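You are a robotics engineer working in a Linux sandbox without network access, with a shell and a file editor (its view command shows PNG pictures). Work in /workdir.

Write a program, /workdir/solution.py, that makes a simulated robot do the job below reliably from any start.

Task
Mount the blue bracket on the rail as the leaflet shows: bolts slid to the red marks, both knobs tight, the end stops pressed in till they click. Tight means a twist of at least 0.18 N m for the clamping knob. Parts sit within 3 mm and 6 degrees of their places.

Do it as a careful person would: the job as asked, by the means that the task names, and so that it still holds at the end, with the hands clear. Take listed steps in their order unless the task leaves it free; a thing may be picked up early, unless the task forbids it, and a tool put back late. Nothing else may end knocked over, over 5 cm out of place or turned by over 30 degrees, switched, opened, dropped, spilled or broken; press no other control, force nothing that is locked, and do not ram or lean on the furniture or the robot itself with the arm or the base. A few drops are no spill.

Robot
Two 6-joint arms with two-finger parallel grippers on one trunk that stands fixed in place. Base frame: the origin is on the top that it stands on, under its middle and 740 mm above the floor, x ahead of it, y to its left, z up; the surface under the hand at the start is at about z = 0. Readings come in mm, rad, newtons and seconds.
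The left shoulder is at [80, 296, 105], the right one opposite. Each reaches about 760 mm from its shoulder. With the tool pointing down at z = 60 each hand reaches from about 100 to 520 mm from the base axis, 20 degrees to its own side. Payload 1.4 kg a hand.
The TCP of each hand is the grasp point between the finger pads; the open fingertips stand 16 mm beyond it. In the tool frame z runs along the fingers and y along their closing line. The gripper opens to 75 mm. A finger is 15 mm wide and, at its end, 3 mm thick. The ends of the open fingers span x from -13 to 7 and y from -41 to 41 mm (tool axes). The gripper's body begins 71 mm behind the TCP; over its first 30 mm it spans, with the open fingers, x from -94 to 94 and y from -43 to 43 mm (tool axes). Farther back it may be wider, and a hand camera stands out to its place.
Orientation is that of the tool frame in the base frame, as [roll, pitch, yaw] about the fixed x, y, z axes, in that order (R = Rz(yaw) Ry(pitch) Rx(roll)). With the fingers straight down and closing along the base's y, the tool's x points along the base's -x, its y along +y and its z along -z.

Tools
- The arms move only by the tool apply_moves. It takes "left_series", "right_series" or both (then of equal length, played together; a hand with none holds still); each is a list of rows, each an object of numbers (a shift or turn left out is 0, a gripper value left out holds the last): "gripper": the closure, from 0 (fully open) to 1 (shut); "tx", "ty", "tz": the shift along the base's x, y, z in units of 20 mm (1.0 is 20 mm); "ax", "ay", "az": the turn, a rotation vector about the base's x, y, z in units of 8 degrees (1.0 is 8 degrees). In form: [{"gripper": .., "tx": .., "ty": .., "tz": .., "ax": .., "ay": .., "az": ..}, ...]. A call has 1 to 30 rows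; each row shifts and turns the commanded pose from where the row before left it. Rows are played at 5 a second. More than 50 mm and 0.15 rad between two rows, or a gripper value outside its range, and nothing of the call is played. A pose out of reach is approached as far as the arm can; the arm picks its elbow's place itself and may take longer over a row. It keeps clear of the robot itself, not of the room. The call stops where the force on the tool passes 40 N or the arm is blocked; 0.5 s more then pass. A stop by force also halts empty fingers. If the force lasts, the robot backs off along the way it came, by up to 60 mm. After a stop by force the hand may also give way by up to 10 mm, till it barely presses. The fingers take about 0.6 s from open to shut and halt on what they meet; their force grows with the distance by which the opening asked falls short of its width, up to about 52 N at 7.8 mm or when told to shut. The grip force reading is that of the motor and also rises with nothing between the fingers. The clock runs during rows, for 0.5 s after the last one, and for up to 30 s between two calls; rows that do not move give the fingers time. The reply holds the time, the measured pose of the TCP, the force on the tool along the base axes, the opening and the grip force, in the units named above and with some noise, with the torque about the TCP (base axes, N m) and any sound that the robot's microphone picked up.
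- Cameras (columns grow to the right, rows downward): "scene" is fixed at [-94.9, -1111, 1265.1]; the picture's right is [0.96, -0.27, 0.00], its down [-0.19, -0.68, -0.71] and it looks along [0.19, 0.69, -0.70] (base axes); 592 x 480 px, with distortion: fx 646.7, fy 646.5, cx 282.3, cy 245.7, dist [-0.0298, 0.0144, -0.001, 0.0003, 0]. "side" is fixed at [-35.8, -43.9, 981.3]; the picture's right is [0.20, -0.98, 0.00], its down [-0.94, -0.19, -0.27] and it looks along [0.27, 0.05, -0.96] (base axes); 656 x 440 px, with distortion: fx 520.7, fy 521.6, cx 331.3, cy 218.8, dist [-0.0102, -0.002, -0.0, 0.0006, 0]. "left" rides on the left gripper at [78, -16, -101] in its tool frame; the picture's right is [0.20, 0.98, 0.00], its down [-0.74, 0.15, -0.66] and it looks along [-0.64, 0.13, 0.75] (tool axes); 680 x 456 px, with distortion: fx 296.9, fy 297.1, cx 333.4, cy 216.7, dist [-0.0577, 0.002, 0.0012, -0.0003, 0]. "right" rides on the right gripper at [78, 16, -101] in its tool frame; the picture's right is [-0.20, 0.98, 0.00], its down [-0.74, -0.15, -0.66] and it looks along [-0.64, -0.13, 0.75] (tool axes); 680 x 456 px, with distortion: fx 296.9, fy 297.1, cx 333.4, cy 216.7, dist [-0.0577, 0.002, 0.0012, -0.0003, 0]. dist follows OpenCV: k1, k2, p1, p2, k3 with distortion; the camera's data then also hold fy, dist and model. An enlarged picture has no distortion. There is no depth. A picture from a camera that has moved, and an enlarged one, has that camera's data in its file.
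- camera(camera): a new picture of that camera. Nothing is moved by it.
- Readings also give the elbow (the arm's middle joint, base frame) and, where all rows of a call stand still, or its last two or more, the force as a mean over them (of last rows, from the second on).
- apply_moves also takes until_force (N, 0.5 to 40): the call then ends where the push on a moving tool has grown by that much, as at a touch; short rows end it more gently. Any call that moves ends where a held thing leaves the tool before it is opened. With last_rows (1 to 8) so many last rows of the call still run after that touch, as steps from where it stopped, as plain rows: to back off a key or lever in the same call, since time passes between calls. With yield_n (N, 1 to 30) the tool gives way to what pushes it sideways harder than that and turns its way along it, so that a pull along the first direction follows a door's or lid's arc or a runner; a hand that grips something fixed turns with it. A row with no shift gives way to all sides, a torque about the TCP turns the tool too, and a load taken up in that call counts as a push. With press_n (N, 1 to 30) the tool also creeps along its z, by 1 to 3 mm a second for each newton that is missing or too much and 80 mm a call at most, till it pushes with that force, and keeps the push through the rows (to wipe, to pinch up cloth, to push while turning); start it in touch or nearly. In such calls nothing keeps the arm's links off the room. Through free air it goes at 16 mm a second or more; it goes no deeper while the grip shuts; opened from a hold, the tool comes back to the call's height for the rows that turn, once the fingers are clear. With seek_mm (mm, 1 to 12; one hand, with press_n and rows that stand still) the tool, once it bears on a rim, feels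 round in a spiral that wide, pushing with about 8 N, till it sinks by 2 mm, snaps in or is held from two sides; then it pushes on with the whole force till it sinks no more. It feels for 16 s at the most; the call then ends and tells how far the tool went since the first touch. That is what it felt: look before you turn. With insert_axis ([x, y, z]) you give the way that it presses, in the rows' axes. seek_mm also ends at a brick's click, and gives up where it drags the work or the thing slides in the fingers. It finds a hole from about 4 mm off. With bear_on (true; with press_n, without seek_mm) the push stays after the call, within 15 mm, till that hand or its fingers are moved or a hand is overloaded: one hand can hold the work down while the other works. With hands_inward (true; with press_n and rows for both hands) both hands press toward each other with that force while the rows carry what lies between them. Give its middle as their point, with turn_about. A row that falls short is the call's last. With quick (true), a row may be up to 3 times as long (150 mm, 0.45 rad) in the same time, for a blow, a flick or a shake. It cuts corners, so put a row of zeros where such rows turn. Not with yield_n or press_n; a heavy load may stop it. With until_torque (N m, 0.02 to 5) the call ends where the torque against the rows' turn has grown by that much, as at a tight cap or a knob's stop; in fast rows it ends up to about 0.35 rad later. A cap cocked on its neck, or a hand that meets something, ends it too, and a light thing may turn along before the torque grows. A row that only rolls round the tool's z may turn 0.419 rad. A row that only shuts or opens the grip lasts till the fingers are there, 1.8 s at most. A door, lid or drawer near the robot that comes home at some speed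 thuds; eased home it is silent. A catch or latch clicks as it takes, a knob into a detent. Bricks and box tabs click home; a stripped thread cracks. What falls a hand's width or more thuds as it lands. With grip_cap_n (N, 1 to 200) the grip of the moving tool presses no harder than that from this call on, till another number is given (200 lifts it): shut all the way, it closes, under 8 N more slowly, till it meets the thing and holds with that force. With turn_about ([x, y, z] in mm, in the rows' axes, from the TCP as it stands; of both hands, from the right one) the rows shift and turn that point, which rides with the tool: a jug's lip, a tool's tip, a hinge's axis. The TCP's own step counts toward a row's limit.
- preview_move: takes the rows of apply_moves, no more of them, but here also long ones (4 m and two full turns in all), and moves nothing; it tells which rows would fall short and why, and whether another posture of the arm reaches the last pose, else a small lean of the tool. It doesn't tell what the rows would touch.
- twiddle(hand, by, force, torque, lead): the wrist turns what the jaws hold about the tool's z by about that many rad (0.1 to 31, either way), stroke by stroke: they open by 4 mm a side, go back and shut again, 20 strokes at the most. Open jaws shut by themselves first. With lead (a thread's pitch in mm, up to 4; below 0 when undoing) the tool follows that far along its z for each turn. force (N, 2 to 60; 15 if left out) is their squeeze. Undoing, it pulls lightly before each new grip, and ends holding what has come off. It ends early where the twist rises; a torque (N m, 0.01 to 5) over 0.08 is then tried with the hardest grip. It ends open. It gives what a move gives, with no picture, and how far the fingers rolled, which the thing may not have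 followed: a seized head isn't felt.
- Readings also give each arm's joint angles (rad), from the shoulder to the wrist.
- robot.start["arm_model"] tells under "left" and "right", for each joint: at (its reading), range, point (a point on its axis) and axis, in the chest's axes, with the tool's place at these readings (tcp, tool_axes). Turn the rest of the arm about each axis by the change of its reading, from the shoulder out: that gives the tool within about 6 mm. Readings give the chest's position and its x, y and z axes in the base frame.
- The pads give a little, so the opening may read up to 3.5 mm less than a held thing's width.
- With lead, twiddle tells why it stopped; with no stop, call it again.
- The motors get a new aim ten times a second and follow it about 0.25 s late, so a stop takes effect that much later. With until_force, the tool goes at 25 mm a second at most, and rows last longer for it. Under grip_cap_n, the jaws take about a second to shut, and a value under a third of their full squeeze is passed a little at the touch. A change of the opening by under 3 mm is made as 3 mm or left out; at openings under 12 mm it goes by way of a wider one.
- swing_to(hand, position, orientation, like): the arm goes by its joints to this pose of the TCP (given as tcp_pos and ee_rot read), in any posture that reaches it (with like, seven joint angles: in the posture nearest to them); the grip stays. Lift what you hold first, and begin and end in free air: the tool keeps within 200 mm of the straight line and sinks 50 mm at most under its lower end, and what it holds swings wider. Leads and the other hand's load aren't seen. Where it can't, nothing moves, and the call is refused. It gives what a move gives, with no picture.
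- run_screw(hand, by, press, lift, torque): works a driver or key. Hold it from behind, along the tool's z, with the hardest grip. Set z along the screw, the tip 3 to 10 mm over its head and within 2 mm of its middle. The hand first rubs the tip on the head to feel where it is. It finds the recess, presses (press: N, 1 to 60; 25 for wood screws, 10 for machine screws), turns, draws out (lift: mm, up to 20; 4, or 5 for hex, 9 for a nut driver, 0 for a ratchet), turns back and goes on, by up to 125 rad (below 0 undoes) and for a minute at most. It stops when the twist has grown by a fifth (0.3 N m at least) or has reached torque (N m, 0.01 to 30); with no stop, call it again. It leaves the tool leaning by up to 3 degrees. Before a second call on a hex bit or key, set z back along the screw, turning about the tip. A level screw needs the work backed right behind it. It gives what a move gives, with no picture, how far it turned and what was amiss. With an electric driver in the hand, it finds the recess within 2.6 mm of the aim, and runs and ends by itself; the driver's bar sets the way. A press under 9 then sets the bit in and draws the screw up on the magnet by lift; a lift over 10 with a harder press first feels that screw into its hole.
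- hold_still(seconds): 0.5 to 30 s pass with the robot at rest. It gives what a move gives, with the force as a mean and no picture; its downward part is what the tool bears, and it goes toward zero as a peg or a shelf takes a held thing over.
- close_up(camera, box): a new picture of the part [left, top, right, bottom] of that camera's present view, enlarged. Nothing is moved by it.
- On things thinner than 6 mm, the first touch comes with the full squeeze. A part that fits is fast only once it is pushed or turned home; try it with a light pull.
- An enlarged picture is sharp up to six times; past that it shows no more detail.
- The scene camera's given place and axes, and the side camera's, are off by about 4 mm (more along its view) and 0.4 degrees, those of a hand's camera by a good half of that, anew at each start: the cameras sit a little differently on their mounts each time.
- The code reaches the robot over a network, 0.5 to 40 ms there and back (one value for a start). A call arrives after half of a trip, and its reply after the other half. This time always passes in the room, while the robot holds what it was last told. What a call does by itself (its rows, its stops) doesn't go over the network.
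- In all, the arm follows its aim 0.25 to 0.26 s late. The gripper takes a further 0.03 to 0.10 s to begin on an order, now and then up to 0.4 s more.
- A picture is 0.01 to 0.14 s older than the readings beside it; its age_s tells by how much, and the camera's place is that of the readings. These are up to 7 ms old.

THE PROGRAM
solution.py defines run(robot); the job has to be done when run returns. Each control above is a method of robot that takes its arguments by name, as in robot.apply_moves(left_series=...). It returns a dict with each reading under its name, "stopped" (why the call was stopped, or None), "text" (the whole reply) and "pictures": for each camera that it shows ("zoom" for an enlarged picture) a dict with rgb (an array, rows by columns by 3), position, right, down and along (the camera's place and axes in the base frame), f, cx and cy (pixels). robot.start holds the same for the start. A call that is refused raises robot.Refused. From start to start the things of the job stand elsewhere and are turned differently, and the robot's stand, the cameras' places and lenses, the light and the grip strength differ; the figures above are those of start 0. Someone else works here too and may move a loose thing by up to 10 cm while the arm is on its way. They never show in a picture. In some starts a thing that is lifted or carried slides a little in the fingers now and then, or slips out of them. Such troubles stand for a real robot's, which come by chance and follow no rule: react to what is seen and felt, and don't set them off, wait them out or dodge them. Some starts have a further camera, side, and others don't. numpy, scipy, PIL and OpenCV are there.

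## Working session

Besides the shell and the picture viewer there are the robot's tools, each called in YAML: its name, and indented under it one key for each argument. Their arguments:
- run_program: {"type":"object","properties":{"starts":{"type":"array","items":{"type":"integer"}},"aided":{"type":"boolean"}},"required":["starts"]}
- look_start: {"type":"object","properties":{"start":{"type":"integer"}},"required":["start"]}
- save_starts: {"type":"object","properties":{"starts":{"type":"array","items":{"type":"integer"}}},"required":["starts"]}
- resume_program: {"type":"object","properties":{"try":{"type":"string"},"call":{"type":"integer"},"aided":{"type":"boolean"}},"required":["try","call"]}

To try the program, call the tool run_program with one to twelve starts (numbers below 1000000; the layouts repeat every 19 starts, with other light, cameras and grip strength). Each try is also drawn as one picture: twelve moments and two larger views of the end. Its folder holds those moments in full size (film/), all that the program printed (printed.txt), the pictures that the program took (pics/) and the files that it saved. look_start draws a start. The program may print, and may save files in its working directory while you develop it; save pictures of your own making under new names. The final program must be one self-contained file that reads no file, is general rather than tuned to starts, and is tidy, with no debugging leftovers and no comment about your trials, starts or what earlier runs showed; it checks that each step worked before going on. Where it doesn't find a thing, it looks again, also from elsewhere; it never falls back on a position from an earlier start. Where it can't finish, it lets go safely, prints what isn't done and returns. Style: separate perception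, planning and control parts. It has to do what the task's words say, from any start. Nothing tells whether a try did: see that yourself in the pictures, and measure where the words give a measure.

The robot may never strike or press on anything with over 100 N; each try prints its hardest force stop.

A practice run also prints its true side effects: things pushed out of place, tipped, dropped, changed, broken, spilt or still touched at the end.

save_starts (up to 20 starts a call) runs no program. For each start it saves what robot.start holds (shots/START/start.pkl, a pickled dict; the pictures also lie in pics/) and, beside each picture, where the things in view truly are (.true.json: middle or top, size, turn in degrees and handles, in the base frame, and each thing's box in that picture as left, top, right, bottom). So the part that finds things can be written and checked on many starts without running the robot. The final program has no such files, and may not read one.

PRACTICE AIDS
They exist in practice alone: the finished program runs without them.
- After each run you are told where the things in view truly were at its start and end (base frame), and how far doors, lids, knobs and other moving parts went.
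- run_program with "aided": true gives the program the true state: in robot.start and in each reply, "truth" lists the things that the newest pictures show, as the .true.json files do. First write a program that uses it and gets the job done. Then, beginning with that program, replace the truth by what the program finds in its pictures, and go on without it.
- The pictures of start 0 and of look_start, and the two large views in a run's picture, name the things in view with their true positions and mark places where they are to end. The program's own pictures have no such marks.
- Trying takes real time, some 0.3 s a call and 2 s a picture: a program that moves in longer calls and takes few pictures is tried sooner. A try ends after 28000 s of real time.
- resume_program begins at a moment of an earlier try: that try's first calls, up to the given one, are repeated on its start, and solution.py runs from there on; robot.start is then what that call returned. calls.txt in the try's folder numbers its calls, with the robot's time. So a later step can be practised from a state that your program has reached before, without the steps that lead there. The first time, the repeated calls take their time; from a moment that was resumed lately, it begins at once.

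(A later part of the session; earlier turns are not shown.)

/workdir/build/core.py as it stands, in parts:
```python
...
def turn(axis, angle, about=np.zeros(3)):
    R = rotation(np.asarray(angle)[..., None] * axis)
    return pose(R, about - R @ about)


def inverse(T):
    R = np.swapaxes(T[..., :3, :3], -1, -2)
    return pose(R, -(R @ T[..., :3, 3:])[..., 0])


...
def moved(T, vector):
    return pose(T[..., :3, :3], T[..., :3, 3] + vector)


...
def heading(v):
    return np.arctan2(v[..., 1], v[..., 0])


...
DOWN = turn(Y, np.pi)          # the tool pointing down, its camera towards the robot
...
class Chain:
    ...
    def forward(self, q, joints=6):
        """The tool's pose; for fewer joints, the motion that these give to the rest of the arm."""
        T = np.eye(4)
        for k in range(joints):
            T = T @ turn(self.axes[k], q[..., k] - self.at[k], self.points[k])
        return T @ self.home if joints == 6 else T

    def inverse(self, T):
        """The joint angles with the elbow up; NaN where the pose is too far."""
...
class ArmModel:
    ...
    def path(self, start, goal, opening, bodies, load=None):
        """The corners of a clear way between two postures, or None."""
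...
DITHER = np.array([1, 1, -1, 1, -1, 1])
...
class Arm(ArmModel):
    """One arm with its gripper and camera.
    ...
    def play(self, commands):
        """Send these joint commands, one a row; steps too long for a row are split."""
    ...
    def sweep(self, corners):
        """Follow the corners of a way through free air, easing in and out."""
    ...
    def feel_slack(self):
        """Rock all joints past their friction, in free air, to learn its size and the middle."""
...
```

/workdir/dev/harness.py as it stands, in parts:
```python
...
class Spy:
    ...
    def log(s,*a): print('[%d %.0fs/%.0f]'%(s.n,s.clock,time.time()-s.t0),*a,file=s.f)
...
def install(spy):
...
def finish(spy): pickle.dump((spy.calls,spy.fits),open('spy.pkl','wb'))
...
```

```bash
cd /workdir && cat src/e_control.py src/f_survey.py
```

```text
# =============================================================================
# CONTROL: moving the soft arms exactly, gripping, and taking pictures
# =============================================================================

ROW_NAMES = ("tx", "ty", "tz", "ax", "ay", "az")
ROW_UNITS = np.repeat([20.0, 8 * DEG], 3)
DITHER = np.array([1, 1, -1, 1, -1, 1])
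SHOULDER = np.eye(6)[1]


class Trouble(Exception):
    """Something didn't go as planned."""


class Arm(ArmModel):
    """One arm with its gripper and camera.

    Friction lets each joint trail its command by some slack, so moves lead by that slack
    and the command is then taken back to the middle, where the joint stays put.
    """

    def __init__(self, robot, side):
        self.robot, self.side, self.lens = robot, side, robot.start["pictures"][side]
        super().__init__(Chain(robot.start, side), np.eye(4))
        self.note(robot.start)
        self.mount, self.mount_support = inverse(self.tool) @ stated_pose(self.lens), 0.15
        self.wood = wood_chroma(self.lens)
        self.command, self.slack = self.reading, np.full(6, 0.016)
        self.held, self.width = None, 0.0   # the part in the fingers, posed in the tool frame, and its width

    def note(self, reply):
        R = Rotation.from_euler("xyz", reply[f"{self.side}_ee_rot"]).as_matrix()
        self.reading = self.nominal.inverse(pose(R, reply[f"{self.side}_tcp_pos"]))
        self.opening = float(reply[f"{self.side}_width"])
        self.wrench = np.r_[reply[f"{self.side}_wrist_force"], reply[f"{self.side}_ft_torque"]]
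        self.report = reply["text"]

    @property
    def joints(self):
        return self.reading + self.offsets

    @property
    def tool(self):
        return self.chain.forward(self.joints)

    def send(self, rows):
        for first in range(0, len(rows), 30):
            reply = self.robot.apply_moves(**{f"{self.side}_series": rows[first:first + 30]})
            self.note(reply)
            if reply["stopped"] or "out of reach" in reply["text"]:
                self.command = self.reading
                raise Trouble(f"the {self.side} arm stopped: {reply['stopped'] or 'out of reach'}")

    def play(self, commands):
        """Send these joint commands, one a row; steps too long for a row are split."""
        poses, rows = self.nominal.forward(np.vstack([self.command, commands])), []
        for twist in difference(poses[1:], poses[:-1]):
            parts = int(max(length(twist[:3]) / 48, length(twist[3:]) / 0.145)) + 1
            rows += [dict(zip(ROW_NAMES, map(float, twist / parts / ROW_UNITS)))] * parts
        self.send(rows)
        self.command = np.array(commands[-1])

    def leading(self, path):
        """Commands that make the joints follow a path of true angles in spite of their friction."""
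        link, lead, commands = self.reading, np.zeros(6), []
        for q in np.asarray(path) - self.offsets:
            if not np.isfinite(q).all():
                raise Trouble(f"the way is out of the {self.side} arm's reach")
            moving = abs(q - link) > 0.001
            lead = np.where(moving, np.sign(q - link) * self.slack, lead)
            if not commands:
                commands.append(link + lead)
            link = np.where(moving, q, link)
            commands.append(link + lead)
        return commands

    def follow(self, path):
        commands = self.leading(path)
        self.play(commands + [commands[-1]] * 2 + [path[-1] - self.offsets])

    def slide(self, *goals, step=8.0):
        """Move the tool straight from pose to pose, by about `step` mm a row."""
        self.follow(np.vstack([self.line(A, B, step) for A, B in zip((self.tool, *goals), goals)]))

    def sunk(self, q, depth):
        """The posture with the tool so much lower by a turn of the shoulder alone."""
        rate = (self.chain.forward(q) - self.chain.forward(q + 0.01 * SHOULDER))[2, 3] / 0.01
        return q + np.multiply.outer(depth, SHOULDER) / rate

    def lower(self, depth):
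        """Sink by the shoulder alone; friction holds the other joints, so the tool doesn't stray."""
        self.follow(self.sunk(self.joints, np.linspace(0, depth, 2 + int(depth / 2.5))[1:]))

    def relax(self):
        """Stop pushing on anything."""
        self.play([self.reading])

    def settle(self, q):
        """Go to a posture close by and rock the joints ever less, which centres them in their slack."""
        middle, rocks = q - self.offsets, []
        for k, extra in enumerate((0.007, 0.006, 0.003, 0.002, -0.001, -0.002, -0.005, -0.006)):
            rocks += [middle + (-1) ** k * DITHER * np.maximum(self.slack + extra, 0)] * 2
        self.play(self.leading([q]) + rocks + [middle])
        self.command = self.reading

    def reach(self, T, tolerance=0.5, tries=3):
        """Bring the tool exactly to a pose close by."""
        for _ in range(tries):
            self.settle(self.chain.inverse(T))
            if length(self.tool[:3, 3] - T[:3, 3]) < tolerance:
                break

    def sweep(self, corners):
        """Follow the corners of a way through free air, easing in and out."""
        dense = np.vstack([np.linspace(a, b, 20) for a, b in zip(corners, corners[1:])])
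        tools = self.chain.forward(dense)
        steps = difference(tools[1:], tools[:-1])
        size = np.r_[0, np.cumsum(np.maximum(length(steps[:, :3]) / 36, length(steps[:, 3:]) / 0.125) + 1e-9)]
        rows = np.arange(int(size[-1]) + 3)
        speed = np.minimum(np.minimum(rows, rows[::-1]) * 0.4 + 0.25, 1)
        at = np.cumsum(speed) / speed.sum() * size[-1]
        self.follow(np.column_stack([np.interp(at, size, column) for column in dense.T]))

    def travel(self, goal, bodies):
        """Go to a posture by a way that keeps the arm and its load clear of the bodies."""
        load = None if self.held is None else transform(self.held.pose, self.held.kind.shape.corners)
        way = self.path(self.joints, goal, self.opening, bodies, load)
        if way is None:
            raise Trouble(f"no clear way for the {self.side} arm")
        self.sweep(way)
        if abs(self.joints - goal).max() > 0.08:
            self.command = self.reading
            raise Trouble(f"the {self.side} arm fell short")

    def feel_slack(self):
        """Rock all joints past their friction, in free air, to learn its size and the middle."""
        middle, swing, ends = self.command, 0.06, []
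        for sign in (1, -1, 1):
            self.play(np.vstack([np.linspace(self.command, middle + sign * swing * DITHER, 5), [middle + sign * swing * DITHER]]))
            ends.append(self.reading)
        self.slack = np.clip(swing - abs(ends[2] - ends[1]) / 2, 0.002, 0.05)
        self.command = self.command + (ends[1] + ends[2]) / 2 - middle
        self.follow([self.joints])

    def grip(self, opening):
        self.send([{"gripper": float(np.clip(1 - opening / FULL_OPENING, 0, 1))}])

    def look(self, points=None):
        """A view from the hand's camera; an enlarged one if points are given that it has to show."""
        camera = self.tool @ self.mount
        if points is None:
            picture = self.robot.camera(camera=self.side)["pictures"][self.side]
        else:
            picture = self.robot.close_up(camera=self.side, box=self.frame(camera, points))["pictures"]["zoom"]
        hand = [(make_fingers(round(self.opening, 1)), self.tool), (PALM, self.tool)]
        return View(picture, camera, self.wood, hand)

    def frame(self, camera, points):
        """The box of the camera's picture that holds these points."""
        lens = Lens(self.lens, camera)
        slopes = np.clip((lens.project(points) - lens.middle) / lens.focal, -1.3, 1.3)
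        bent = 1 + (0 if self.lens.get("dist") is None else self.lens["dist"][0]) * (slopes ** 2).sum(1, keepdims=True)
        pixels = np.clip(slopes * bent * lens.focal + lens.middle, 0, lens.size)
        half = lens.size * np.clip((np.ptp(pixels, axis=0) / lens.size).max(), 1 / 6, 1) / 2
        middle = np.clip((pixels.min(0) + pixels.max(0)) / 2, half, lens.size - half)
        return [int(v) for v in (*(middle - half), *(middle + half))]

    def find_fingers(self):
        """Correct the camera's place on the hand by where it sees the fingers, if it sees them better."""
        fingers = make_fingers(round(self.opening, 1), 0, 4)
        view = self.look(transform(self.tool, np.vstack([fingers.corners, [(0, 0, 30)]])))
        view.hand = []
        rest = [(make_fingers(round(self.opening, 1), 4), self.tool)]
        found = fit(fingers, self.tool, [view], rest, (2, 2, 3, 0.002, 0.002, 0.002), view.pose, (24, 14, 8, 4, 3))
        if found.support > self.mount_support:
            self.mount, self.mount_support = inverse(found.pose) @ view.pose, found.support


def calibrate(arms, sightings, rail):
    """Fit each arm's joint offsets, stand and flange to sightings of the rail.

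    A sighting holds the arm, its joint readings and the rail's pose in the camera's frame.
    Returns the rail's pose and the typical misfit in mm.
    """
    spreads = np.r_[0.015, 0.015, 0.015, 0.05, 0.04, 0.05, [20] * 3, 0.015, 0.015, 0.002, [1.2] * 3, [0.005] * 3]
    top = shift(z=RAIL_TOP)

    def unpack(x):
        tweaks = x[3:].reshape(len(arms), -1) * spreads
        chains = [arm.nominal.corrected(nudged(arm.nominal.home, tweak[6:12]) @ inverse(arm.nominal.home),
                                        nudged(np.eye(4), tweak[12:])) for arm, tweak in zip(arms, tweaks)]
        return shift(*x[:2]) @ turn(Z, x[2]), chains, tweaks[:, :6]

    def misfit(x):
        flat, chains, offsets = unpack(x)
        seen, read = [], []
        for arm, chain, offset in zip(arms, chains, offsets):
            read.append((chain.forward(chain.at + offset) - arm.nominal.home)[:3, 3] / 2.5)
            own = [(reading, found) for by, reading, found in sightings if by is arm]
            if own:
                readings, found = map(np.array, zip(*own))
                seen.append(difference(chain.forward(readings + offset) @ arm.mount @ found @ top, flat @ top))
        return np.concatenate([(np.vstack(seen) / np.repeat([0.8, 0.005], 3)).ravel(), *read, x[3:]])

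    guess = np.r_[rail[:2, 3], heading(rail[:3, 0]), np.zeros(len(arms) * len(spreads))]
    best = least_squares(misfit, guess, loss="soft_l1", f_scale=2.0, x_scale="jac", ftol=1e-4)
    flat, chains, offsets = unpack(best.x)
    for arm, chain, offset in zip(arms, chains, offsets):
        arm.chain, arm.offsets = chain, offset
    return flat, 0.8 * np.percentile(length(best.fun[:6 * len(sightings)].reshape(-1, 6)[:, :3]), 80)


# =============================================================================
# THE JOB
# =============================================================================

GOOD = 0.66          # the score from which a sighting is believed
FAIR = 0.5           # the same for a thing that is expected where it is seen
LOOSE_SPREAD = (4, 4, 6, 0.08, 0.08, 0.15)
RAIL_SPREAD = (20, 20, 20, 0.1, 0.1, 0.1)
LOOKOUTS = [(x, s * y) for s in (1, -1) for x, y in ((170, 70), (320, 70), (320, 230), (190, 230), (190, 390), (320, 390))]
FAR_LOOKOUTS = [(x, s * y) for s in (1, -1) for x, y in ((90, 130), (250, 0), (410, 150), (420, 330), (280, 520), (120, 520))]


def around(point, radius):
    return np.asarray(point) + radius * np.vstack([np.eye(3), -np.eye(3)])


class Surveyor:
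    """Uses the hands' cameras to calibrate the arms and to keep the scene up to date."""

    def __init__(self, robot):
        self.arms = [Arm(robot, side) for side in ("left", "right")]
        self.scene, self.active = Scene(self.arms), None

    def park(self, arm):
        arm.travel(arm.ready(np.sign(arm.base[1]) * 70 * DEG), self.scene.obstacles(arm))

    def use(self, arm):
        """Only one arm is over the table at a time."""
        if self.active not in (None, arm):
            self.park(self.active)
        self.active = arm

    def nearest_arms(self, place):
        """The arms in the order of their fitness to look at a place."""
        return sorted(self.arms, key=lambda arm: length(arm.base[:2] - place[:2]) - 130 * (arm is self.active))

    def view_from(self, arm, target, distance, near=None, least=15.0, skip=(), rank=0):
        """Bring an arm's camera to see a point; tells whether there was a way."""
        bodies, near = self.scene.obstacles(arm), arm.joints if near is None else near
        sights = arm.viewpoints(np.asarray(target, float), distance, arm.opening, bodies,
                                self.scene.standing(skip), near, least)
        for q in itertools.islice(sights, rank, rank + 3):
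            self.use(arm)
            try:
                arm.travel(q, bodies)
                return True
            except Trouble:
                continue
        return False

    def get_ready(self):
        for arm in self.arms:
            arm.find_fingers()
            arm.sweep([arm.joints, arm.ready(heading(arm.tool[:3, 3] - arm.base))])
            arm.feel_slack()
            self.park(arm)
        if not any(self.calibrate_arms() for _ in range(3)):
            raise Trouble("the arms couldn't be calibrated")
        self.find_leaflet()
        self.find_things()

    def search_rail(self, arm):
        """Look for the rail anywhere on the table; returns the view and the rail's pose."""
        first = [] if self.scene.rail is None else [self.scene.rail[:2, 3]]
        for place in first + sorted([(240, 0)] + LOOKOUTS, key=lambda p: length(np.array(p) - (240, 0))):
            if self.view_from(arm, (*place, 60), 270, least=35, skip=self.scene.boards):
                view, others = arm.look(), [thing.body for thing in self.scene.fixed]
                found = locate(RAIL, [view], others, np.r_[place, 0], 170, RAIL_SPREAD, 4, 10)
                if found.score > GOOD:
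                    return view, found.pose
        raise Trouble("the rail wasn't found")

    def calibrate_arms(self):
        """See the rail from very different postures and fit the arms' errors to that; tells if it fits."""
        scene, sightings = self.scene, []
        for arm in self.arms:
            view, seen = self.search_rail(arm)
            scene.rail = flattened(seen) if scene.rail is None else scene.rail
            bodies, target = scene.obstacles(arm), transform(scene.rail, (0, 0, RAIL_TOP + 1))
            postures = [q for distance in (170, 230, 300) for q in
                        arm.viewpoints(target, distance, arm.opening, bodies, scene.standing(), arm.joints, 30)]
            for k, q in enumerate([None] + far_apart(np.array(postures), arm.joints, 8)):
                if q is not None:
                    view, seen = self.rail_from(arm, q)
                if seen is not None:
                    sightings.append((arm, arm.reading, inverse(view.pose) @ seen))
                    if k < 4:
                        arm.find_fingers()
                    scene.rail, misfit = calibrate(self.arms, sightings, scene.rail)
        return misfit < 3 and all(sum(by is arm for by, _, _ in sightings) >= 6 for arm in self.arms)

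    def rail_from(self, arm, posture):
        """A view of the rail from a posture and the rail's pose in it, if it is seen."""
        try:
            arm.travel(posture, self.scene.obstacles(arm))
        except Trouble:
            return None, None
        view, others, rail = arm.look(), [thing.body for thing in self.scene.fixed], self.scene.rail
        found = sight(RAIL, rail, [view], others, (10, 10, 10, 0.04, 0.04, 0.04), reach=12)
        if found.score < 0.8:
            anew = locate(RAIL, [view], others, rail[:3, 3], 60, RAIL_SPREAD, 4, 10)
            found = max(found, anew, key=lambda s: s.score)
        return view, found.pose if found.score > GOOD else None

    def find_leaflet(self):
        for arm, y in itertools.product(self.nearest_arms(np.zeros(2)), (0, 150, -150)):
            self.use(arm)
            arm.travel(arm.ready(heading(np.array([450, y, 0]) - arm.base)), self.scene.obstacles(arm))
            view, others = arm.look(), self.scene.standing()
            for T in coarse_poses(LEAFLET_FOOT, [view], [view.hidden(others)], np.array([450, y, 0.0]), 250,
                                  LEAFLET_FOOT.rests)[:1]:
                found = sight(LEAFLET, T, [view], others, (15, 15, 2, 0.01, 0.01, 0.05), reach=15)
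                if found.support > 0.3:
                    self.scene.leaflet = Thing(LEAFLET, found.pose)
                    return

    def missing(self, kind):
        held = [arm.held for arm in self.arms if arm.held]
        known = [part.kind for part in self.scene.loose + held] + [k for k, _ in self.scene.mounted]
        return kind.count - known.count(kind)

    def find_things(self):
        views = [self.scan(place) for place in sorted(LOOKOUTS, key=lambda p: p[1] > 0)]
        self.find_boards([view for view in views if view is not None])

    def scan(self, place):
        """Look at a stretch of table and bring the loose parts up to date; returns the view."""
        scene, target = self.scene, np.r_[place, 20.0]
        arm = next((arm for arm in self.nearest_arms(target) if self.view_from(arm, target, 290, skip=scene.loose)), None)
        if arm is None:
            return None
        view = arm.look()
        hidden = view.hidden(scene.standing(scene.boards + scene.loose))
        bare = np.float32(view.colours[WOOD] > 0.5) * ~hidden
        scene.bare |= (sample(bare, view.project(CELLS), 0) > 0.9) & (length(CELLS - view.eye) < 550)
        for kind in PARTS:
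            self.spot(arm, view, kind)
        return view

    def spot(self, arm, view, kind):
        """Take a close look at each unexplained patch that might be a missing part of this kind."""
        scene, looked = self.scene, []
        for place in patches(kind, view, view.hidden(scene.standing(scene.boards), 4), 20):
            looked += [part.centre for part in scene.loose if part.kind is kind]
            near = any(length((place - other)[:2]) < kind.shape.radius for other in looked)
            if self.missing(kind) and not near and self.within_reach(place) and length(place - view.eye) < 420:
                looked.append(place)
                found = self.inspect(arm, kind, place)
                if found is not None:
                    scene.loose.append(Thing(kind, found))

    def within_reach(self, place):
        return place[0] > 20 and min(length((place - arm.base)[:2]) for arm in self.arms) < 520

    def inspect(self, arm, kind, place, skip=()):
        """The pose of a part near a place, from a close-up; None if there is none to be seen."""
        radius, others = kind.shape.radius, self.scene.standing([*self.scene.boards, *skip])
        view = arm.look(around(place, 1.3 * radius + 12))
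        seed = np.r_[place[:2], np.mean(kind.heights)]
        found = locate(kind, [view], others, seed, 0.7 * radius + 8, LOOSE_SPREAD)
        if found.score < GOOD or not view.shows(transform(found.pose, kind.shape.corners)).all():
            return None
        return settled(kind, found, view, others).pose

    def find_boards(self, views):
        scene = self.scene
        for _ in BOARDS:
            others = scene.standing()
            seeds = [(place, view) for view in views
                     for place in patches(BOARDS[0], view, view.hidden(others), BOARD_TOP, 0.3)[:1]]
            seeds.sort(key=lambda pair: length(pair[0] - pair[1].eye))
            for place, _ in seeds[:3]:
                close = sorted(views, key=lambda view: angle_between(place - view.eye, view.pose[:3, :3] @ (0, -0.3, 1)))[:4]
                found, kind = max(((locate(kind, close, others, place * (1, 1, 0), 90, (8, 8, 1, 0.005, 0.005, 0.05), 2, 6), kind)
                                   for kind in BOARDS), key=lambda pair: pair[0].score)
                if found.score > 0.35:
                    scene.boards.append(Thing(kind, found.pose))
                    break
```

```bash
cd /workdir && cat src/g_job.py dev/harness.py dev/ed.py dev/show.py tools/build.py; cat runs/018_start0/dev.log | head -150
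```

```text
HELD_SPREAD = (1.2, 0.5, 1.2, 0.012, 0.025, 0.05)
SLIPPED_SPREAD = (3, 1, 4, 0.03, 0.15, 0.15)


class Handler(Surveyor):
    """Takes parts, keeps track of them in the fingers and brings them to poses on the rail."""

    def fetch(self, part, ends, failed):
        """Take a part in the way that suits its next move; returns that plan."""
        scene, liked = self.scene, []
        for _ in range(6):
            transfer = plan_transfer(scene, self.arms, part, ends, [(old, 3) for old in failed] + liked)
            if transfer is None:
                raise Trouble(f"no way to take the {part.kind.name}")
            arm, hover = transfer.arm, moved(part.pose @ transfer.grasp, RAISE * Z)
            off = difference(hover, arm.tool)
            log("plan", part.kind.name, arm.side, "%.1f" % transfer.cost, "end", transfer.end, "lean %.0f" % (angle_between(hover[:3, 2], -Z) / DEG), hover[:3, 3], None if transfer.relay is None else transfer.relay[:3, 3])
            if liked and arm is self.active and length(off[:3]) < 10 and length(off[3:]) < 0.25:
                failed.append(transfer)
                self.take(transfer, part)
                return transfer
            self.use(arm)
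            arm.grip(transfer.width + SPARE_OPENING)
            arm.travel(arm.chain.inverse(hover), scene.obstacles(arm))
            self.refresh(arm, part)
            liked = [(transfer, -1.5)]
        raise Trouble(f"the {part.kind.name} isn't seen clearly")

    def refresh(self, arm, part):
        """Look closely at a loose part; it is struck off if it is no longer there."""
        kind, others = part.kind, self.scene.standing([part, *self.scene.boards])
        view = arm.look(around(part.centre, 1.2 * kind.shape.radius + 6))
        seed = np.r_[part.centre[:2], transform(part.pose, kind.shape.corners)[:, 2].min()]
        found = max(sight(kind, part.pose, [view], others, LOOSE_SPREAD, reach=4),
                    locate(kind, [view], others, seed, 20, LOOSE_SPREAD), key=lambda s: s.score)
        if found.score < FAIR:
            self.scene.loose.remove(part)
            raise Trouble(f"the {kind.name} isn't where it was")
        part.pose = nearest_alike(kind, settled(kind, found, view, others).pose, part.pose)

    def take(self, transfer, part):
        arm, grasp = transfer.arm, part.pose @ transfer.grasp
        arm.grip(transfer.width + SPARE_OPENING)
        arm.slide(moved(grasp, 25 * Z), grasp)
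        arm.reach(grasp, 0.8, 2)
        log("at grasp", difference(arm.tool, grasp) * np.repeat([1, 1000], 3))
        arm.grip(0)
        log("width", arm.opening, transfer.width)
        arm.held, arm.width = Thing(part.kind, inverse(transfer.grasp)), transfer.width
        self.scene.loose.remove(part)
        arm.slide(moved(arm.tool, RAISE * Z), step=5)
        self.see_held(arm)

    def see_held(self, arm, others=()):
        """Renew the held part's pose in the fingers."""
        kind, T = arm.held.kind, arm.tool @ arm.held.pose
        if not -4.5 < arm.opening - arm.width < 2.5:
            raise Trouble(f"the {kind.name} isn't in the fingers")
        view = arm.look(around(transform(T, kind.shape.centre), kind.shape.radius + 6))
        found = sight(kind, T, [view], others, HELD_SPREAD, arm.tool @ shift(z=10))
        log("held", difference(inverse(arm.tool) @ found.pose, arm.held.pose) * np.repeat([1, 1000], 3))
        arm.held.pose = inverse(arm.tool) @ found.pose

    def see_rail(self, arm):
        """The rail's pose as this arm sees it now."""
        scene = self.scene
        others = scene.on_rail() + ([(arm.held.kind.shape, arm.tool @ arm.held.pose)] if arm.held else [])
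        found = sight(RAIL, scene.rail, [arm.look()], others, (3, 3, 2, 0.008, 0.008, 0.01), reach=4)
        if found.support < 0.3:
            raise Trouble("the rail isn't where it was")
        scene.rail = flattened(found.pose)
        return found.pose

    def carry(self, arm, end):
        """Bring the held part over the start of its route, turned in the handiest of its alike ways."""
        held, bodies = arm.held, self.scene.obstacles(arm)
        route = self.scene.rail @ route_of(held.kind, end)
        costs = route_costs(arm, held.kind, route, inverse(held.pose)[None], arm.width, bodies)[:, 0]
        if not np.isfinite(costs.min()):
            raise Trouble(f"the {held.kind.name} can't be brought to its place in this grasp")
        held.pose = held.pose @ inverse(held.kind.alike()[costs.argmin()])
        arm.travel(arm.chain.inverse(route[0] @ inverse(held.pose)), bodies)

    def aim(self, arm, goal, height):
        """Hold the part so that lowering it by `height` takes it to a goal in the rail's frame."""
        for _ in range(5):
            self.see_held(arm)
            rail = self.see_rail(arm)
            q = arm.sunk(arm.chain.inverse(rail @ goal @ inverse(arm.held.pose)), -height)
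            off = difference(arm.chain.forward(q) @ arm.held.pose, arm.tool @ arm.held.pose)
            log("aim", off * np.repeat([1, 1000], 3))
            if length(off[:2]) < 0.5 and abs(off[2]) < 1 and length(off[3:]) < 0.02:
                break
            if length(off[:3]) > 5:
                arm.slide(arm.chain.forward(q))
            arm.settle(q)
        return rail

    def release(self, arm):
        arm.relax()
        arm.grip(arm.width + 9)
        arm.held = None
        arm.slide(moved(arm.tool, RAISE * Z), step=5)

    def see_mounted(self, arm, kind, end, rail, spread, reach=3.0):
        """Fit a part at its place on the rail; returns its sighting, in the rail's frame."""
        T = rail @ self.scene.mounted.get((kind, end), place_of(kind, end))
        view = arm.look(around(transform(T, kind.shape.centre), kind.shape.radius + 8))
        others = [(RAIL.shape, rail)] + self.scene.on_rail(rail, [(kind, end)])
        found = sight(kind, T, [view], others, spread, pose(rail[:3, :3], T[:3, 3]), reach)
        found.pose = inverse(rail) @ found.pose
        log("mounted", kind.name, end, difference(found.pose, place_of(kind, end)) * np.repeat([1, 1000], 3))
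        return found


class Fitter(Handler):
    """Mounts the parts."""

    def held_on(self, arm, rail):
        return inverse(rail) @ arm.tool @ arm.held.pose

    def slide_held(self, arm, rail, *goals, step=3.0):
        arm.slide(*[rail @ goal @ inverse(arm.held.pose) for goal in goals], step=step)
        log("slid", difference(self.held_on(arm, rail), goals[-1]) * np.repeat([1, 1000], 3), arm.wrench[:3])

    def mount_bolt(self, arm, end):
        def at(x):
            return shift(end * x, 0, SLOT_FLOOR - 0.7)

        rail = self.aim(arm, shift(end * LANDING, 0, SLOT_FLOOR), 5)
        arm.lower(6)
        log("lowered", self.held_on(arm, rail)[:3, 3])
        self.slide_held(arm, rail, at(98), at(78))
        self.slide_held(arm, rail, at(MARK))
        for _ in range(3):
            rail = self.see_rail(arm)
            self.see_held(arm, [(RAIL.shape, rail)])
            log("bolt at", self.held_on(arm, rail)[:3, 3])
            if abs(self.held_on(arm, rail)[0, 3] - end * MARK) < 0.7:
                break
            self.slide_held(arm, rail, at(MARK))
        self.release(arm)
        found = self.see_mounted(arm, BOLT, end, self.see_rail(arm), (2, 0.4, 0.2, 0.005, 0.005, 0.05))
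        self.scene.mounted[BOLT, end] = found.pose
"""dev only: logs calls, fits and state"""
import os; os.environ['OMP_NUM_THREADS']=os.environ['OPENBLAS_NUM_THREADS']='1'
import sys,pickle,time,traceback,shutil; sys.path[:0]=['/workdir/build']
import core
from core import np,cv2
cv2.setNumThreads(1); np.set_printoptions(precision=1,suppress=True,linewidth=200)
class Spy:
    def __init__(s,robot,n0=0):
        s.r=robot; s.start=robot.start; s.Refused=robot.Refused; s.n=n0; s.clock=0; s.calls=[]; s.f=open('dev.log','w',buffering=1); s.t0=time.time(); s.fits=[]; s.truth=robot.start.get('truth')
    def log(s,*a): print('[%d %.0fs/%.0f]'%(s.n,s.clock,time.time()-s.t0),*a,file=s.f)
    def __getattr__(s,name):
        fn=getattr(s.r,name)
        def call(**k):
            r=fn(**k); s.n+=1; s.clock=r.get('clock',s.clock); s.truth=r.get('truth',s.truth)
            s.calls.append((s.n,name,k,{a:b for a,b in r.items() if a not in('pictures','truth')}))
            extra=[l for l in r['text'].split('\n') if not l.startswith(('left_','right_','clock','chest','left joints','right joints','left mean','right mean')) and 'times; it has' not in l and l.strip()]
            if name not in('camera','close_up') and(r['stopped'] or extra): s.log('  !',name,r['stopped'],' | '.join(extra)[:400])
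            return r
        return call
    def __getstate__(s): return {}
    def __setstate__(s,d): pass
NAMES={id(v.shape):k for k,v in vars(core).items() if isinstance(v,core.Kind)}
NAMES.update({id(b.shape):'BOARD%d'%i for i,b in enumerate(core.BOARDS)})
def install(spy):
    core.log=spy.log
    look=core.Arm.look
    def look2(self,*a,**k):
        v=look(self,*a,**k); v.n=spy.n; spy.fits.append(('view',spy.n,self.side,v.pose,self.wood,self.opening,self.tool,self.reading)); return v
    core.Arm.look=look2
    depth=[0]
    def wrap(name):
        fn=getattr(core,name)
        def w(*a,**k):
            depth[0]+=1; t=time.process_time()
            try: r=fn(*a,**k)
            finally: depth[0]-=1
            if depth[0]==0:
                shape=a[0] if name=='fit' else a[0].shape; views=a[1] if name=='locate' else [a[2]] if name=='settled' else a[2]; others=a[2] if name=='locate' else a[3]
                nm=NAMES.get(id(shape),'FINGERS')
                spy.fits.append(('fit',[v.n for v in views],name,nm,r.pose,r.support,r.colouring,r.strain,[(NAMES.get(id(s)),T) for s,T in others]))
                spy.log('   ',name,nm,'pic',views[0].n,'sup %.2f col %.2f strain %.1f score %.2f'%(r.support,r.colouring,r.strain,r.score),core.transform(r.pose,shape.centre),'tilt %.1f'%(core.angle_between(r.pose[:3,2],core.Z)/core.DEG),'%.1fs'%(time.process_time()-t))
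            return r
        setattr(core,name,w)
    for n in('fit','sight','locate','settled'): wrap(n)
class P(pickle.Pickler):
    def persistent_id(s,o):
        if isinstance(o,Spy): return 'robot'
        for k,v in vars(core).items():
            if v is o and isinstance(o,core.Kind): return k
        for i,b in enumerate(core.BOARDS):
            if b is o: return 'BOARDS[%d]'%i
def save(obj,f): P(open(f,'wb')).dump(obj)
def restore(f,robot=None):
    class U(pickle.Unpickler):
        def persistent_load(s,k): return robot if k=='robot' else eval(k,vars(core))
    return U(open(f,'rb')).load()
def finish(spy): pickle.dump((spy.calls,spy.fits),open('spy.pkl','wb'))
def resumed(spy,f):
    s=restore(f,spy); s.__class__=core.Fitter
    for a in s.arms: a.note(spy.start)
    return s
def mark(spy,s,name): save(s,name+'.pkl'); spy.log('MARK',name,'call',spy.n)
def sub(f,a,b,n=1):
    s=open(f).read(); assert s.count(a)>=1,(f,a); open(f,'w').write(s.replace(a,b) if n==0 else s.replace(a,b,n))
def cut(f,a,b,new):
    "replace from marker a up to marker b (None: the end)"
    s=open(f).read(); i=s.index(a); j=len(s) if b is None else s.index(b,i+1); open(f,'w').write(s[:i]+new+s[j:])
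A,B,C,D,Ec,F,G=['/workdir/src/'+x for x in('a_geometry.py','b_shapes.py','c_perception.py','d_planning.py','e_control.py','f_survey.py','g_job.py')]
"""python dev/show.py RUN out.png [pic numbers | kind names]: draws logged fits"""
import sys,glob,json,os,pickle; sys.path.insert(0,'/workdir/dev')
from harness import *
from core import *
SH={n:(getattr(core,n).shape if hasattr(core,n) else BOARDS[int(n[-1])].shape) for n in NAMES.values()}
class Run:
    def __init__(s,r):
        s.d=glob.glob(f'/workdir/runs/{r}*')[0]; s.calls,s.fits=pickle.load(open(s.d+'/spy.pkl','rb'))
        files=sorted((f for f in glob.glob(s.d+'/pics/*.png') if not os.path.basename(f).startswith('000_')),key=lambda f:int(os.path.basename(f).split('_')[0]))
        cams=[c[0] for c in s.calls if c[1] in('camera','close_up')]
        s.file=dict(zip(cams[::-1],files[::-1])); s.views={f[1]:f for f in s.fits if f[0]=='view'}
    def pic(s,n):
        f=s.file[n]; c=json.load(open(f[:-4]+'.json')); c['rgb']=cv2.imread(f)[...,::-1].copy(); return c
    def view(s,n):
        _,_,side,P,wood,opening,tool,reading=s.views[n][:8]
        v=View(s.pic(n),P,wood,[(make_fingers(round(opening,1)),tool),(PALM,tool)]); v.n=n; v.tool=tool; v.opening=opening; v.side=side; v.reading=reading; return v
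    def shape(s,nm,n): return SH.get(nm) or make_fingers(round(s.views[n][5],1),0,4)
    def others(s,f): return [(s.shape(a,f[1][0]),T) for a,T in f[8] if a]
def draw(v,items,others=(),im=None,col=(0,255,0),hand=True):
    im=np.clip(v.image,0,255).astype(np.uint8)[...,::-1].copy() if im is None else im
    h=v.hand
    if not hand: v.hand=[]
    for sh,T in items:
        o=Outline(sh,T,v,list(others),3,spacing=3)
        for x,y in np.rint(o.pixels).astype(int): im[y,x]=col
    v.hand=h
    return im
def tile(ims,out,cols=2,w=680):
    ims=[cv2.resize(i,(w,int(w*456/680)),interpolation=cv2.INTER_AREA) for i in ims]
    while len(ims)%cols: ims.append(ims[0]*0)
    cv2.imwrite(out,np.vstack([np.hstack(ims[i:i+cols]) for i in range(0,len(ims),cols)]))
if __name__=='__main__':
    r=Run(sys.argv[1]); sel=sys.argv[3:]; ims=[]
    ns=[n for n in r.views if str(n) in sel or any(f[0]=='fit' and f[1][0]==n and f[3] in sel for f in r.fits)]
    for n in ns:
        v=r.view(n); im=draw(v,v.hand[:1],col=(255,0,255),hand=False); txt=str(n)
        last={}
        for f in r.fits:
            if f[0]=='fit' and f[1][0]==n: last[f[3],tuple(np.round(f[4][:3,3]/15))]=f
        for f in last.values():
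            im=draw(v,[(r.shape(f[3],n),f[4])],r.others(f),im,hand=f[3]!='FINGERS'); txt+=' %s %.2f/%.2f'%(f[3][:4],f[5],f[6])
        cv2.putText(im,txt,(4,20),0,0.65,(0,255,255),2); ims.append(im)
    c=1 if len(ims)==1 else 2 if len(ims)<=6 else 3 if len(ims)<=12 else 4
    tile(ims,sys.argv[2],c,[680,680,520,420][c-1]); print(ns)
import glob,os,sys
os.makedirs('/workdir/build',exist_ok=True)
s=''.join(open(f).read() for f in sorted(glob.glob('/workdir/src/*.py')))
open('/workdir/build/core.py','w').write(s)
if 'final' in sys.argv: open('/workdir/solution.py','w').write(s)
print(s.count('\n'),'lines')
[107 0s/1] plan bolt left 2.0 end 1 lean 0 [325.5 321.5  86.9] None
[110 204s/6]     sight BOLT pic 110 sup 0.45 col 0.83 strain 0.3 score 0.78 [327.7 322.9  25.6] tilt 0.7 0.0s
[110 204s/6]     locate BOLT pic 110 sup 0.44 col 0.83 strain 0.5 score 0.78 [327.7 323.   25.5] tilt 0.7 0.3s
[110 204s/6]     settled BOLT pic 110 sup 0.44 col 0.83 strain 0.7 score 0.77 [327.3 322.3  27. ] tilt 0.1 0.0s
[110 204s/7] plan bolt left 0.5 end 1 lean 0 [326.6 321.6  86.5] None
[114 217s/15] at grasp [ 0.2 -1.2 -1.   2.4  0.8  2.6]
[115 218s/17] width 8.2 10.0
[117 221s/21]     sight BOLT pic 117 sup 0.46 col 0.74 strain 2.6 score 0.74 [328.1 322.7  67. ] tilt 0.1 0.0s
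[117 221s/21] held [-1.4  0.2 -0.9  4.1 -0.6  1.3]
[119 226s/27]     sight BOLT pic 119 sup 0.40 col 0.34 strain 0.0 score 0.53 [94.8 47.1 91.2] tilt 0.7 0.0s
[119 226s/27] held [-0.   0.  -0.1  0.3  0.5  0.6]
[120 226s/28]     sight RAIL pic 120 sup 0.64 col 0.76 strain 0.7 score 0.95 [198.2  45.4  26.8] tilt 0.3 0.0s
[120 226s/28] aim [ -0.2  -0.4 -29.  -17.5 -12.9  -4.1]
[123 232s/37]     sight BOLT pic 123 sup 0.49 col 0.48 strain 0.4 score 0.68 [94.4 48.9 63.6] tilt 1.3 0.0s
[123 232s/37] held [ 0.3  0.  -0.6 -2.1 -1.6  3.5]
[124 232s/38]     sight RAIL pic 124 sup 0.59 col 0.75 strain 0.5 score 0.88 [198.8  45.   27. ] tilt 0.3 0.0s
[124 232s/38] aim [ 0.5 -2.8 -1.3 -3.7  1.2 10.1]
[126 237s/44]     sight BOLT pic 126 sup 0.54 col 0.49 strain 0.1 score 0.73 [93.9 46.4 61.7] tilt 1.5 0.0s
[126 237s/44] held [ 0.2  0.  -0.3 -0.7 -1.4 -2.9]
[127 237s/45]     sight RAIL pic 127 sup 0.61 col 0.77 strain 0.8 score 0.91 [198.9  45.5  27. ] tilt 0.4 0.0s
[127 237s/45] aim [ 1.1  0.3  0.4 -2.4  1.8 -1.6]
[129 241s/51]     sight BOLT pic 129 sup 0.54 col 0.48 strain 0.1 score 0.73 [95.8 46.3 62.5] tilt 1.8 0.0s
[129 241s/51] held [ 0.1 -0.  -0.2 -0.3 -2.2 -0.5]
[130 241s/52]     sight RAIL pic 130 sup 0.62 col 0.76 strain 0.6 score 0.92 [198.7  45.2  26.8] tilt 0.3 0.0s
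[130 241s/52] aim [-1.1  0.2 -0.5  2.3  2.8 -4.6]
[132 246s/58]     sight BOLT pic 132 sup 0.53 col 0.49 strain 0.0 score 0.73 [94.3 46.6 61.9] tilt 1.5 0.0s
[132 246s/58] held [ 0.  -0.   0.   0.2  0.5 -1.6]
[133 246s/59]     sight RAIL pic 133 sup 0.61 col 0.77 strain 0.5 score 0.92 [198.6  45.1  27. ] tilt 0.3 0.0s
[133 246s/59] aim [ 0.5 -0.4  0.4 -1.5 -0.7 -0.8]
[135 252s/67] lowered [103.8   1.   43.1]
[136 256s/71] slid [ 0.9 -0.1  0.7  6.2  5.6 -5.9] [-0.8  0.9 -0.6]
[137 260s/76] slid [ 1.3 -0.5  0.8  2.3  0.2 -4.6] [-0.5  0.9 -0.6]
[138 260s/77]     sight RAIL pic 138 sup 0.65 col 0.86 strain 0.6 score 0.99 [199.5  45.5  27.1] tilt 0.3 0.1s
[139 260s/78]     sight BOLT pic 139 sup 0.55 col 0.00 strain 0.3 score 0.55 [159.6  46.4  57.2] tilt 0.9 0.0s
[139 260s/78] held [ -0.4   0.    0.2  -2.2 -10.8   1.2]
[139 260s/78] bolt at [39.8  0.1 41.1]
[140 262s/80] slid [ 0.7 -0.1  0.5  2.1  3.4 -9.1] [-0.2 -0.7 -0.1]
[141 262s/81]     sight RAIL pic 141 sup 0.66 col 0.85 strain 0.7 score 1.00 [199.8  45.6  27.2] tilt 0.4 0.1s
[142 262s/81]     sight BOLT pic 142 sup 0.55 col 0.00 strain 0.0 score 0.55 [160.9  46.4  57.3] tilt 0.5 0.0s
[142 262s/81] held [-0.1  0.   0.1 -1.6 -2.7 -1.5]
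[142 262s/81] bolt at [38.8  0.  41. ]
[143 263s/83] slid [ 1.   0.2  0.5  3.1  2.2 -0.6] [-0.7  1.2 -1.1]
[144 263s/84]     sight RAIL pic 144 sup 0.66 col 0.86 strain 0.4 score 1.00 [199.7  45.9  27.3] tilt 0.3 0.1s
[145 263s/85]     sight BOLT pic 145 sup 0.55 col 0.00 strain 0.0 score 0.55 [160.9  46.3  57.5] tilt 0.5 0.0s
[145 263s/85] held [-0.1  0.   0.1 -0.6 -1.2 -0.4]
[145 263s/85] bolt at [38.8  0.4 41.1]
[146 265s/87] slid [ 1.3 -0.   0.6  3.2  0.8 -5.8] [-1.3  2.   0. ]
[150 270s/92]     sight RAIL pic 150 sup 0.65 col 0.86 strain 0.7 score 0.99 [198.8  46.   27.2] tilt 0.3 0.0s
[151 270s/93]     sight BOLT pic 151 sup 0.38 col 0.00 strain 1.5 score 0.37 [159.1  47.1  57.7] tilt 0.3 0.0s
[151 270s/93] mounted bolt 1 [ 1.8 -0.2 -0.   1.   2.2 14. ]
[151 270s/93] MARK bolt1 call 151
[151 270s/93] plan bolt left 2.1 end -1 lean 0 [286.5 306.   81.6] None
[154 275s/98]     sight BOLT pic 154 sup 0.42 col 0.77 strain 1.8 score 0.72 [288.1 301.8  24.1] tilt 4.4 0.0s
[154 275s/99]     locate BOLT pic 154 sup 0.48 col 0.80 strain 1.3 score 0.79 [287.8 302.   26.6] tilt 0.8 0.3s
[154 275s/99]     settled BOLT pic 154 sup 0.49 col 0.81 strain 0.6 score 0.81 [287.5 302.3  27.5] tilt 0.3 0.0s
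[154 275s/99] plan bolt left 0.5 end -1 lean 0 [286.8 302.9  87. ] None
[158 288s/108] at grasp [ 1.4 -0.2  0.3 -1.6 -4.9 -0.7]
[159 289s/109] width 8.2 10.0
[161 292s/114]     sight BOLT pic 161 sup 0.37 col 0.62 strain 0.8 score 0.62 [288.5 303.   68.6] tilt 0.6 0.0s
[161 292s/114] held [ 0.8  0.3  0.3  1.1  8.  -3.9]
[163 297s/120]     sight BOLT pic 163 sup 0.35 col 0.31 strain 0.4 score 0.47 [301.1  45.2  87.2] tilt 0.7 0.0s
[163 297s/120] held [-0.4 -0.1  0.4  4.6 -3.4  3.9]
[164 297s/121]     sight RAIL pic 164 sup 0.58 col 0.71 strain 0.3 score 0.86 [199.   45.7  27. ] tilt 0.1 0.0s
[164 297s/121] aim [  2.5  -2.6 -24.6 -12.6 -23.7   0.3]
[167 304s/129]     sight BOLT pic 167 sup 0.50 col 0.44 strain 0.0 score 0.67 [302.9  42.1  62.5] tilt 0.8 0.0s
[167 304s/129] held [ 0.1 -0.  -0.  -0.3 -0.1  3.5]
[168 304s/130]     sight RAIL pic 168 sup 0.57 col 0.74 strain 0.1 score 0.87 [199.4  45.3  27.1] tilt 0.1 0.0s
[168 304s/130] aim [ 0.8  0.5  0.2 -0.6 -5.3  9.2]
[170 308s/137]     sight BOLT pic 170 sup 0.52 col 0.47 strain 0.0 score 0.70 [302.6  43.3  60.8] tilt 0.7 0.0s
[170 308s/137] held [ 0.  -0.  -0.  -0.1 -0.4  2. ]
[171 308s/138]     sight RAIL pic 171 sup 0.58 col 0.73 strain 0.2 score 0.87 [199.9  46.   27.1] tilt 0.1 0.0s
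[171 308s/138] aim [ 1.6  0.1  1.9 -1.9 -4.3  4.7]
[173 313s/145]     sight BOLT pic 173 sup 0.48 col 0.45 strain 0.0 score 0.66 [304.6  42.9  63.7] tilt 1.1 0.0s
[173 313s/145] held [ 0.   0.  -0.  -0.   0.6  0.5]
[174 313s/146]     sight RAIL pic 174 sup 0.58 col 0.73 strain 0.2 score 0.87 [199.8  45.9  27. ] tilt 0.1 0.0s
[174 313s/146] aim [-0.6  0.3 -1.1 -1.2  2.9 -0.1]
[176 317s/151]     sight BOLT pic 176 sup 0.48 col 0.48 strain 0.0 score 0.68 [304.3  44.9  61.4] tilt 0.8 0.0s
[176 317s/151] held [ 0.   0.  -0.  -0.1 -0.2  2.4]
[177 317s/152]     sight RAIL pic 177 sup 0.58 col 0.73 strain 0.3 score 0.87 [200.1  45.9  26.9] tilt 0.1 0.0s
[177 317s/152] aim [ 0.  -1.3  1.2 -3.  -1.5  1.6]
[179 324s/160] lowered [-103.8    1.5   45.1]
[180 327s/165] slid [-3.5  1.3  0.2  4.3  9.6  6.1] [ 1.2 -0.8 -0.7]
[181 332s/171] slid [-1.6  1.1  0.2 11.4  2.4  6.3] [ 0.2  0.8 -1.5]
[182 332s/172]     sight RAIL pic 182 sup 0.64 col 0.70 strain 0.5 score 0.92 [198.7  45.6  27.1] tilt 0.0 0.1s
[183 332s/173]     sight BOLT pic 183 sup 0.53 col 0.00 strain 0.2 score 0.53 [239.7  44.5  57.1] tilt 0.8 0.0s
[183 332s/173] held [  0.2  -0.   -0.2  -0.3   4.7 -15.4]
[183 332s/173] bolt at [-41.2   0.4  41. ]
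[184 334s/175] slid [-1.6  0.7  0.4  7.5  3.3  3.6] [ 0.6  0.7 -0.7]
[185 334s/176]     sight RAIL pic 185 sup 0.65 col 0.72 strain 0.2 score 0.94 [198.7  45.1  27.1] tilt 0.2 0.1s
[186 334s/177]     sight BOLT pic 186 sup 0.53 col 0.00 strain 0.1 score 0.53 [238.3  44.2  57.4] tilt 0.4 0.0s
[186 334s/177] held [  0.2  -0.   -0.2   1.    2.3 -12.9]
[186 334s/177] bolt at [-39.7   0.1  41.2]
[187 335s/179] slid [-1.8  0.1  0.5  3.3  1.1  0. ] [ 0.4 -1.8 -0.7]
[188 335s/180]     sight RAIL pic 188 sup 0.65 col 0.72 strain 0.2 score 0.94 [198.8  45.2  27.1] tilt 0.2 0.1s
[189 335s/181]     sight BOLT pic 189 sup 0.53 col 0.00 strain 0.0 score 0.53 [238.4  44.3  57.5] tilt 0.3 0.0s
[189 335s/181] held [ 0.1 -0.  -0.1  0.  -1.2 -8.3]
[189 335s/181] bolt at [-39.7   0.2  41.3]
[190 337s/184] slid [-1.   0.4  0.6  5.7  3.6  1.1] [ 1.6  0.  -0.4]
[194 342s/189]     sight RAIL pic 194 sup 0.63 col 0.76 strain 0.3 score 0.93 [199.4  45.8  27.1] tilt 0.2 0.0s
[195 342s/190]     sight BOLT pic 195 sup 0.32 col 0.00 strain 1.0 score 0.32 [238.2  44.8  57.6] tilt 0.1 0.0s
[195 342s/190] mounted bolt -1 [ -1.    0.3   0.   -0.9  -1.1 -17.3]
[195 342s/190] MARK bolt0 call 195
```

```bash
cd /workdir && python tools/build.py && cat > solution.py <<'EOF'
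import sys; sys.path.insert(0,'/workdir/dev')
from harness import *
from core import *
def run(robot):
    spy=Spy(robot); install(spy); rng=np.random.default_rng(1)
    try:
        for side,goal in (('left',(230,90,140)),('right',(260,-60,140))):
            a=Arm(spy,side); home=a.joints
            a.feel_slack(); spy.log(side,'slack',a.slack*1000)
            q=a.chain.inverse(moved(turn(Z,heading(np.array(goal)-a.base)+0.5)@DOWN,goal))
            a.sweep([a.joints,q]); a.feel_slack(); spy.log(side,'slack',a.slack*1000)
            mid=a.command
            for amp,n in ((0.06,5),(0.06,20),(0.035,3),(0.035,14)):
                ends=[]
                for sign in (1,-1,1,-1):
                    a.play(np.linspace(a.command,mid+sign*amp*DITHER,n+1)[1:]); ends.append((a.command-a.reading)*sign*DITHER*1000)
                spy.log('ramp',amp,n,*ends[1:])
            s=(ends[-1]+ends[-2])/2000; a.slack=s; a.play([mid])
            def alt(amps,rep): return [(-1)**k*DITHER*np.maximum(x,0) for k,x in enumerate(amps) for _ in range(rep)]+[np.zeros(6)]
            S={'lin14x2':alt([s+e for e in np.linspace(0.012,-0.008,14)],2),
               'lin8x2':alt([s+e for e in np.linspace(0.010,-0.005,8)],2),
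               'prop28x1':alt([s*e for e in np.linspace(2.4,0.5,28)],1),
               'prop14x1':alt([s*e for e in np.linspace(2.4,0.7,14)],1),
               'side':[-DITHER*(s+0.012)]*3+[DITHER*(s+e) for e in (-0.012,-0.009,-0.006,-0.003,0,0,0)]+[np.zeros(6)]}
            for name,rocks in S.items():
                E=[];T=[]
                for k in range(7):
                    m=mid+rng.normal(0,0.004,6)
                    a.play(m+np.array(rocks)); E.append((a.reading-m)*1000); T.append((a.nominal.forward(a.reading)-a.nominal.forward(m))[:3,3])
                spy.log('%-9s'%name,'q mean',np.mean(E,0),'sd',np.std(E,0),'tcp mean',np.mean(T,0),'sd',np.round(np.std(T,0),2).tolist())
            a.sweep([a.joints,home])
    except Exception: spy.log(traceback.format_exc())
    finish(spy)
EOF
```

```text
1614 lines
```

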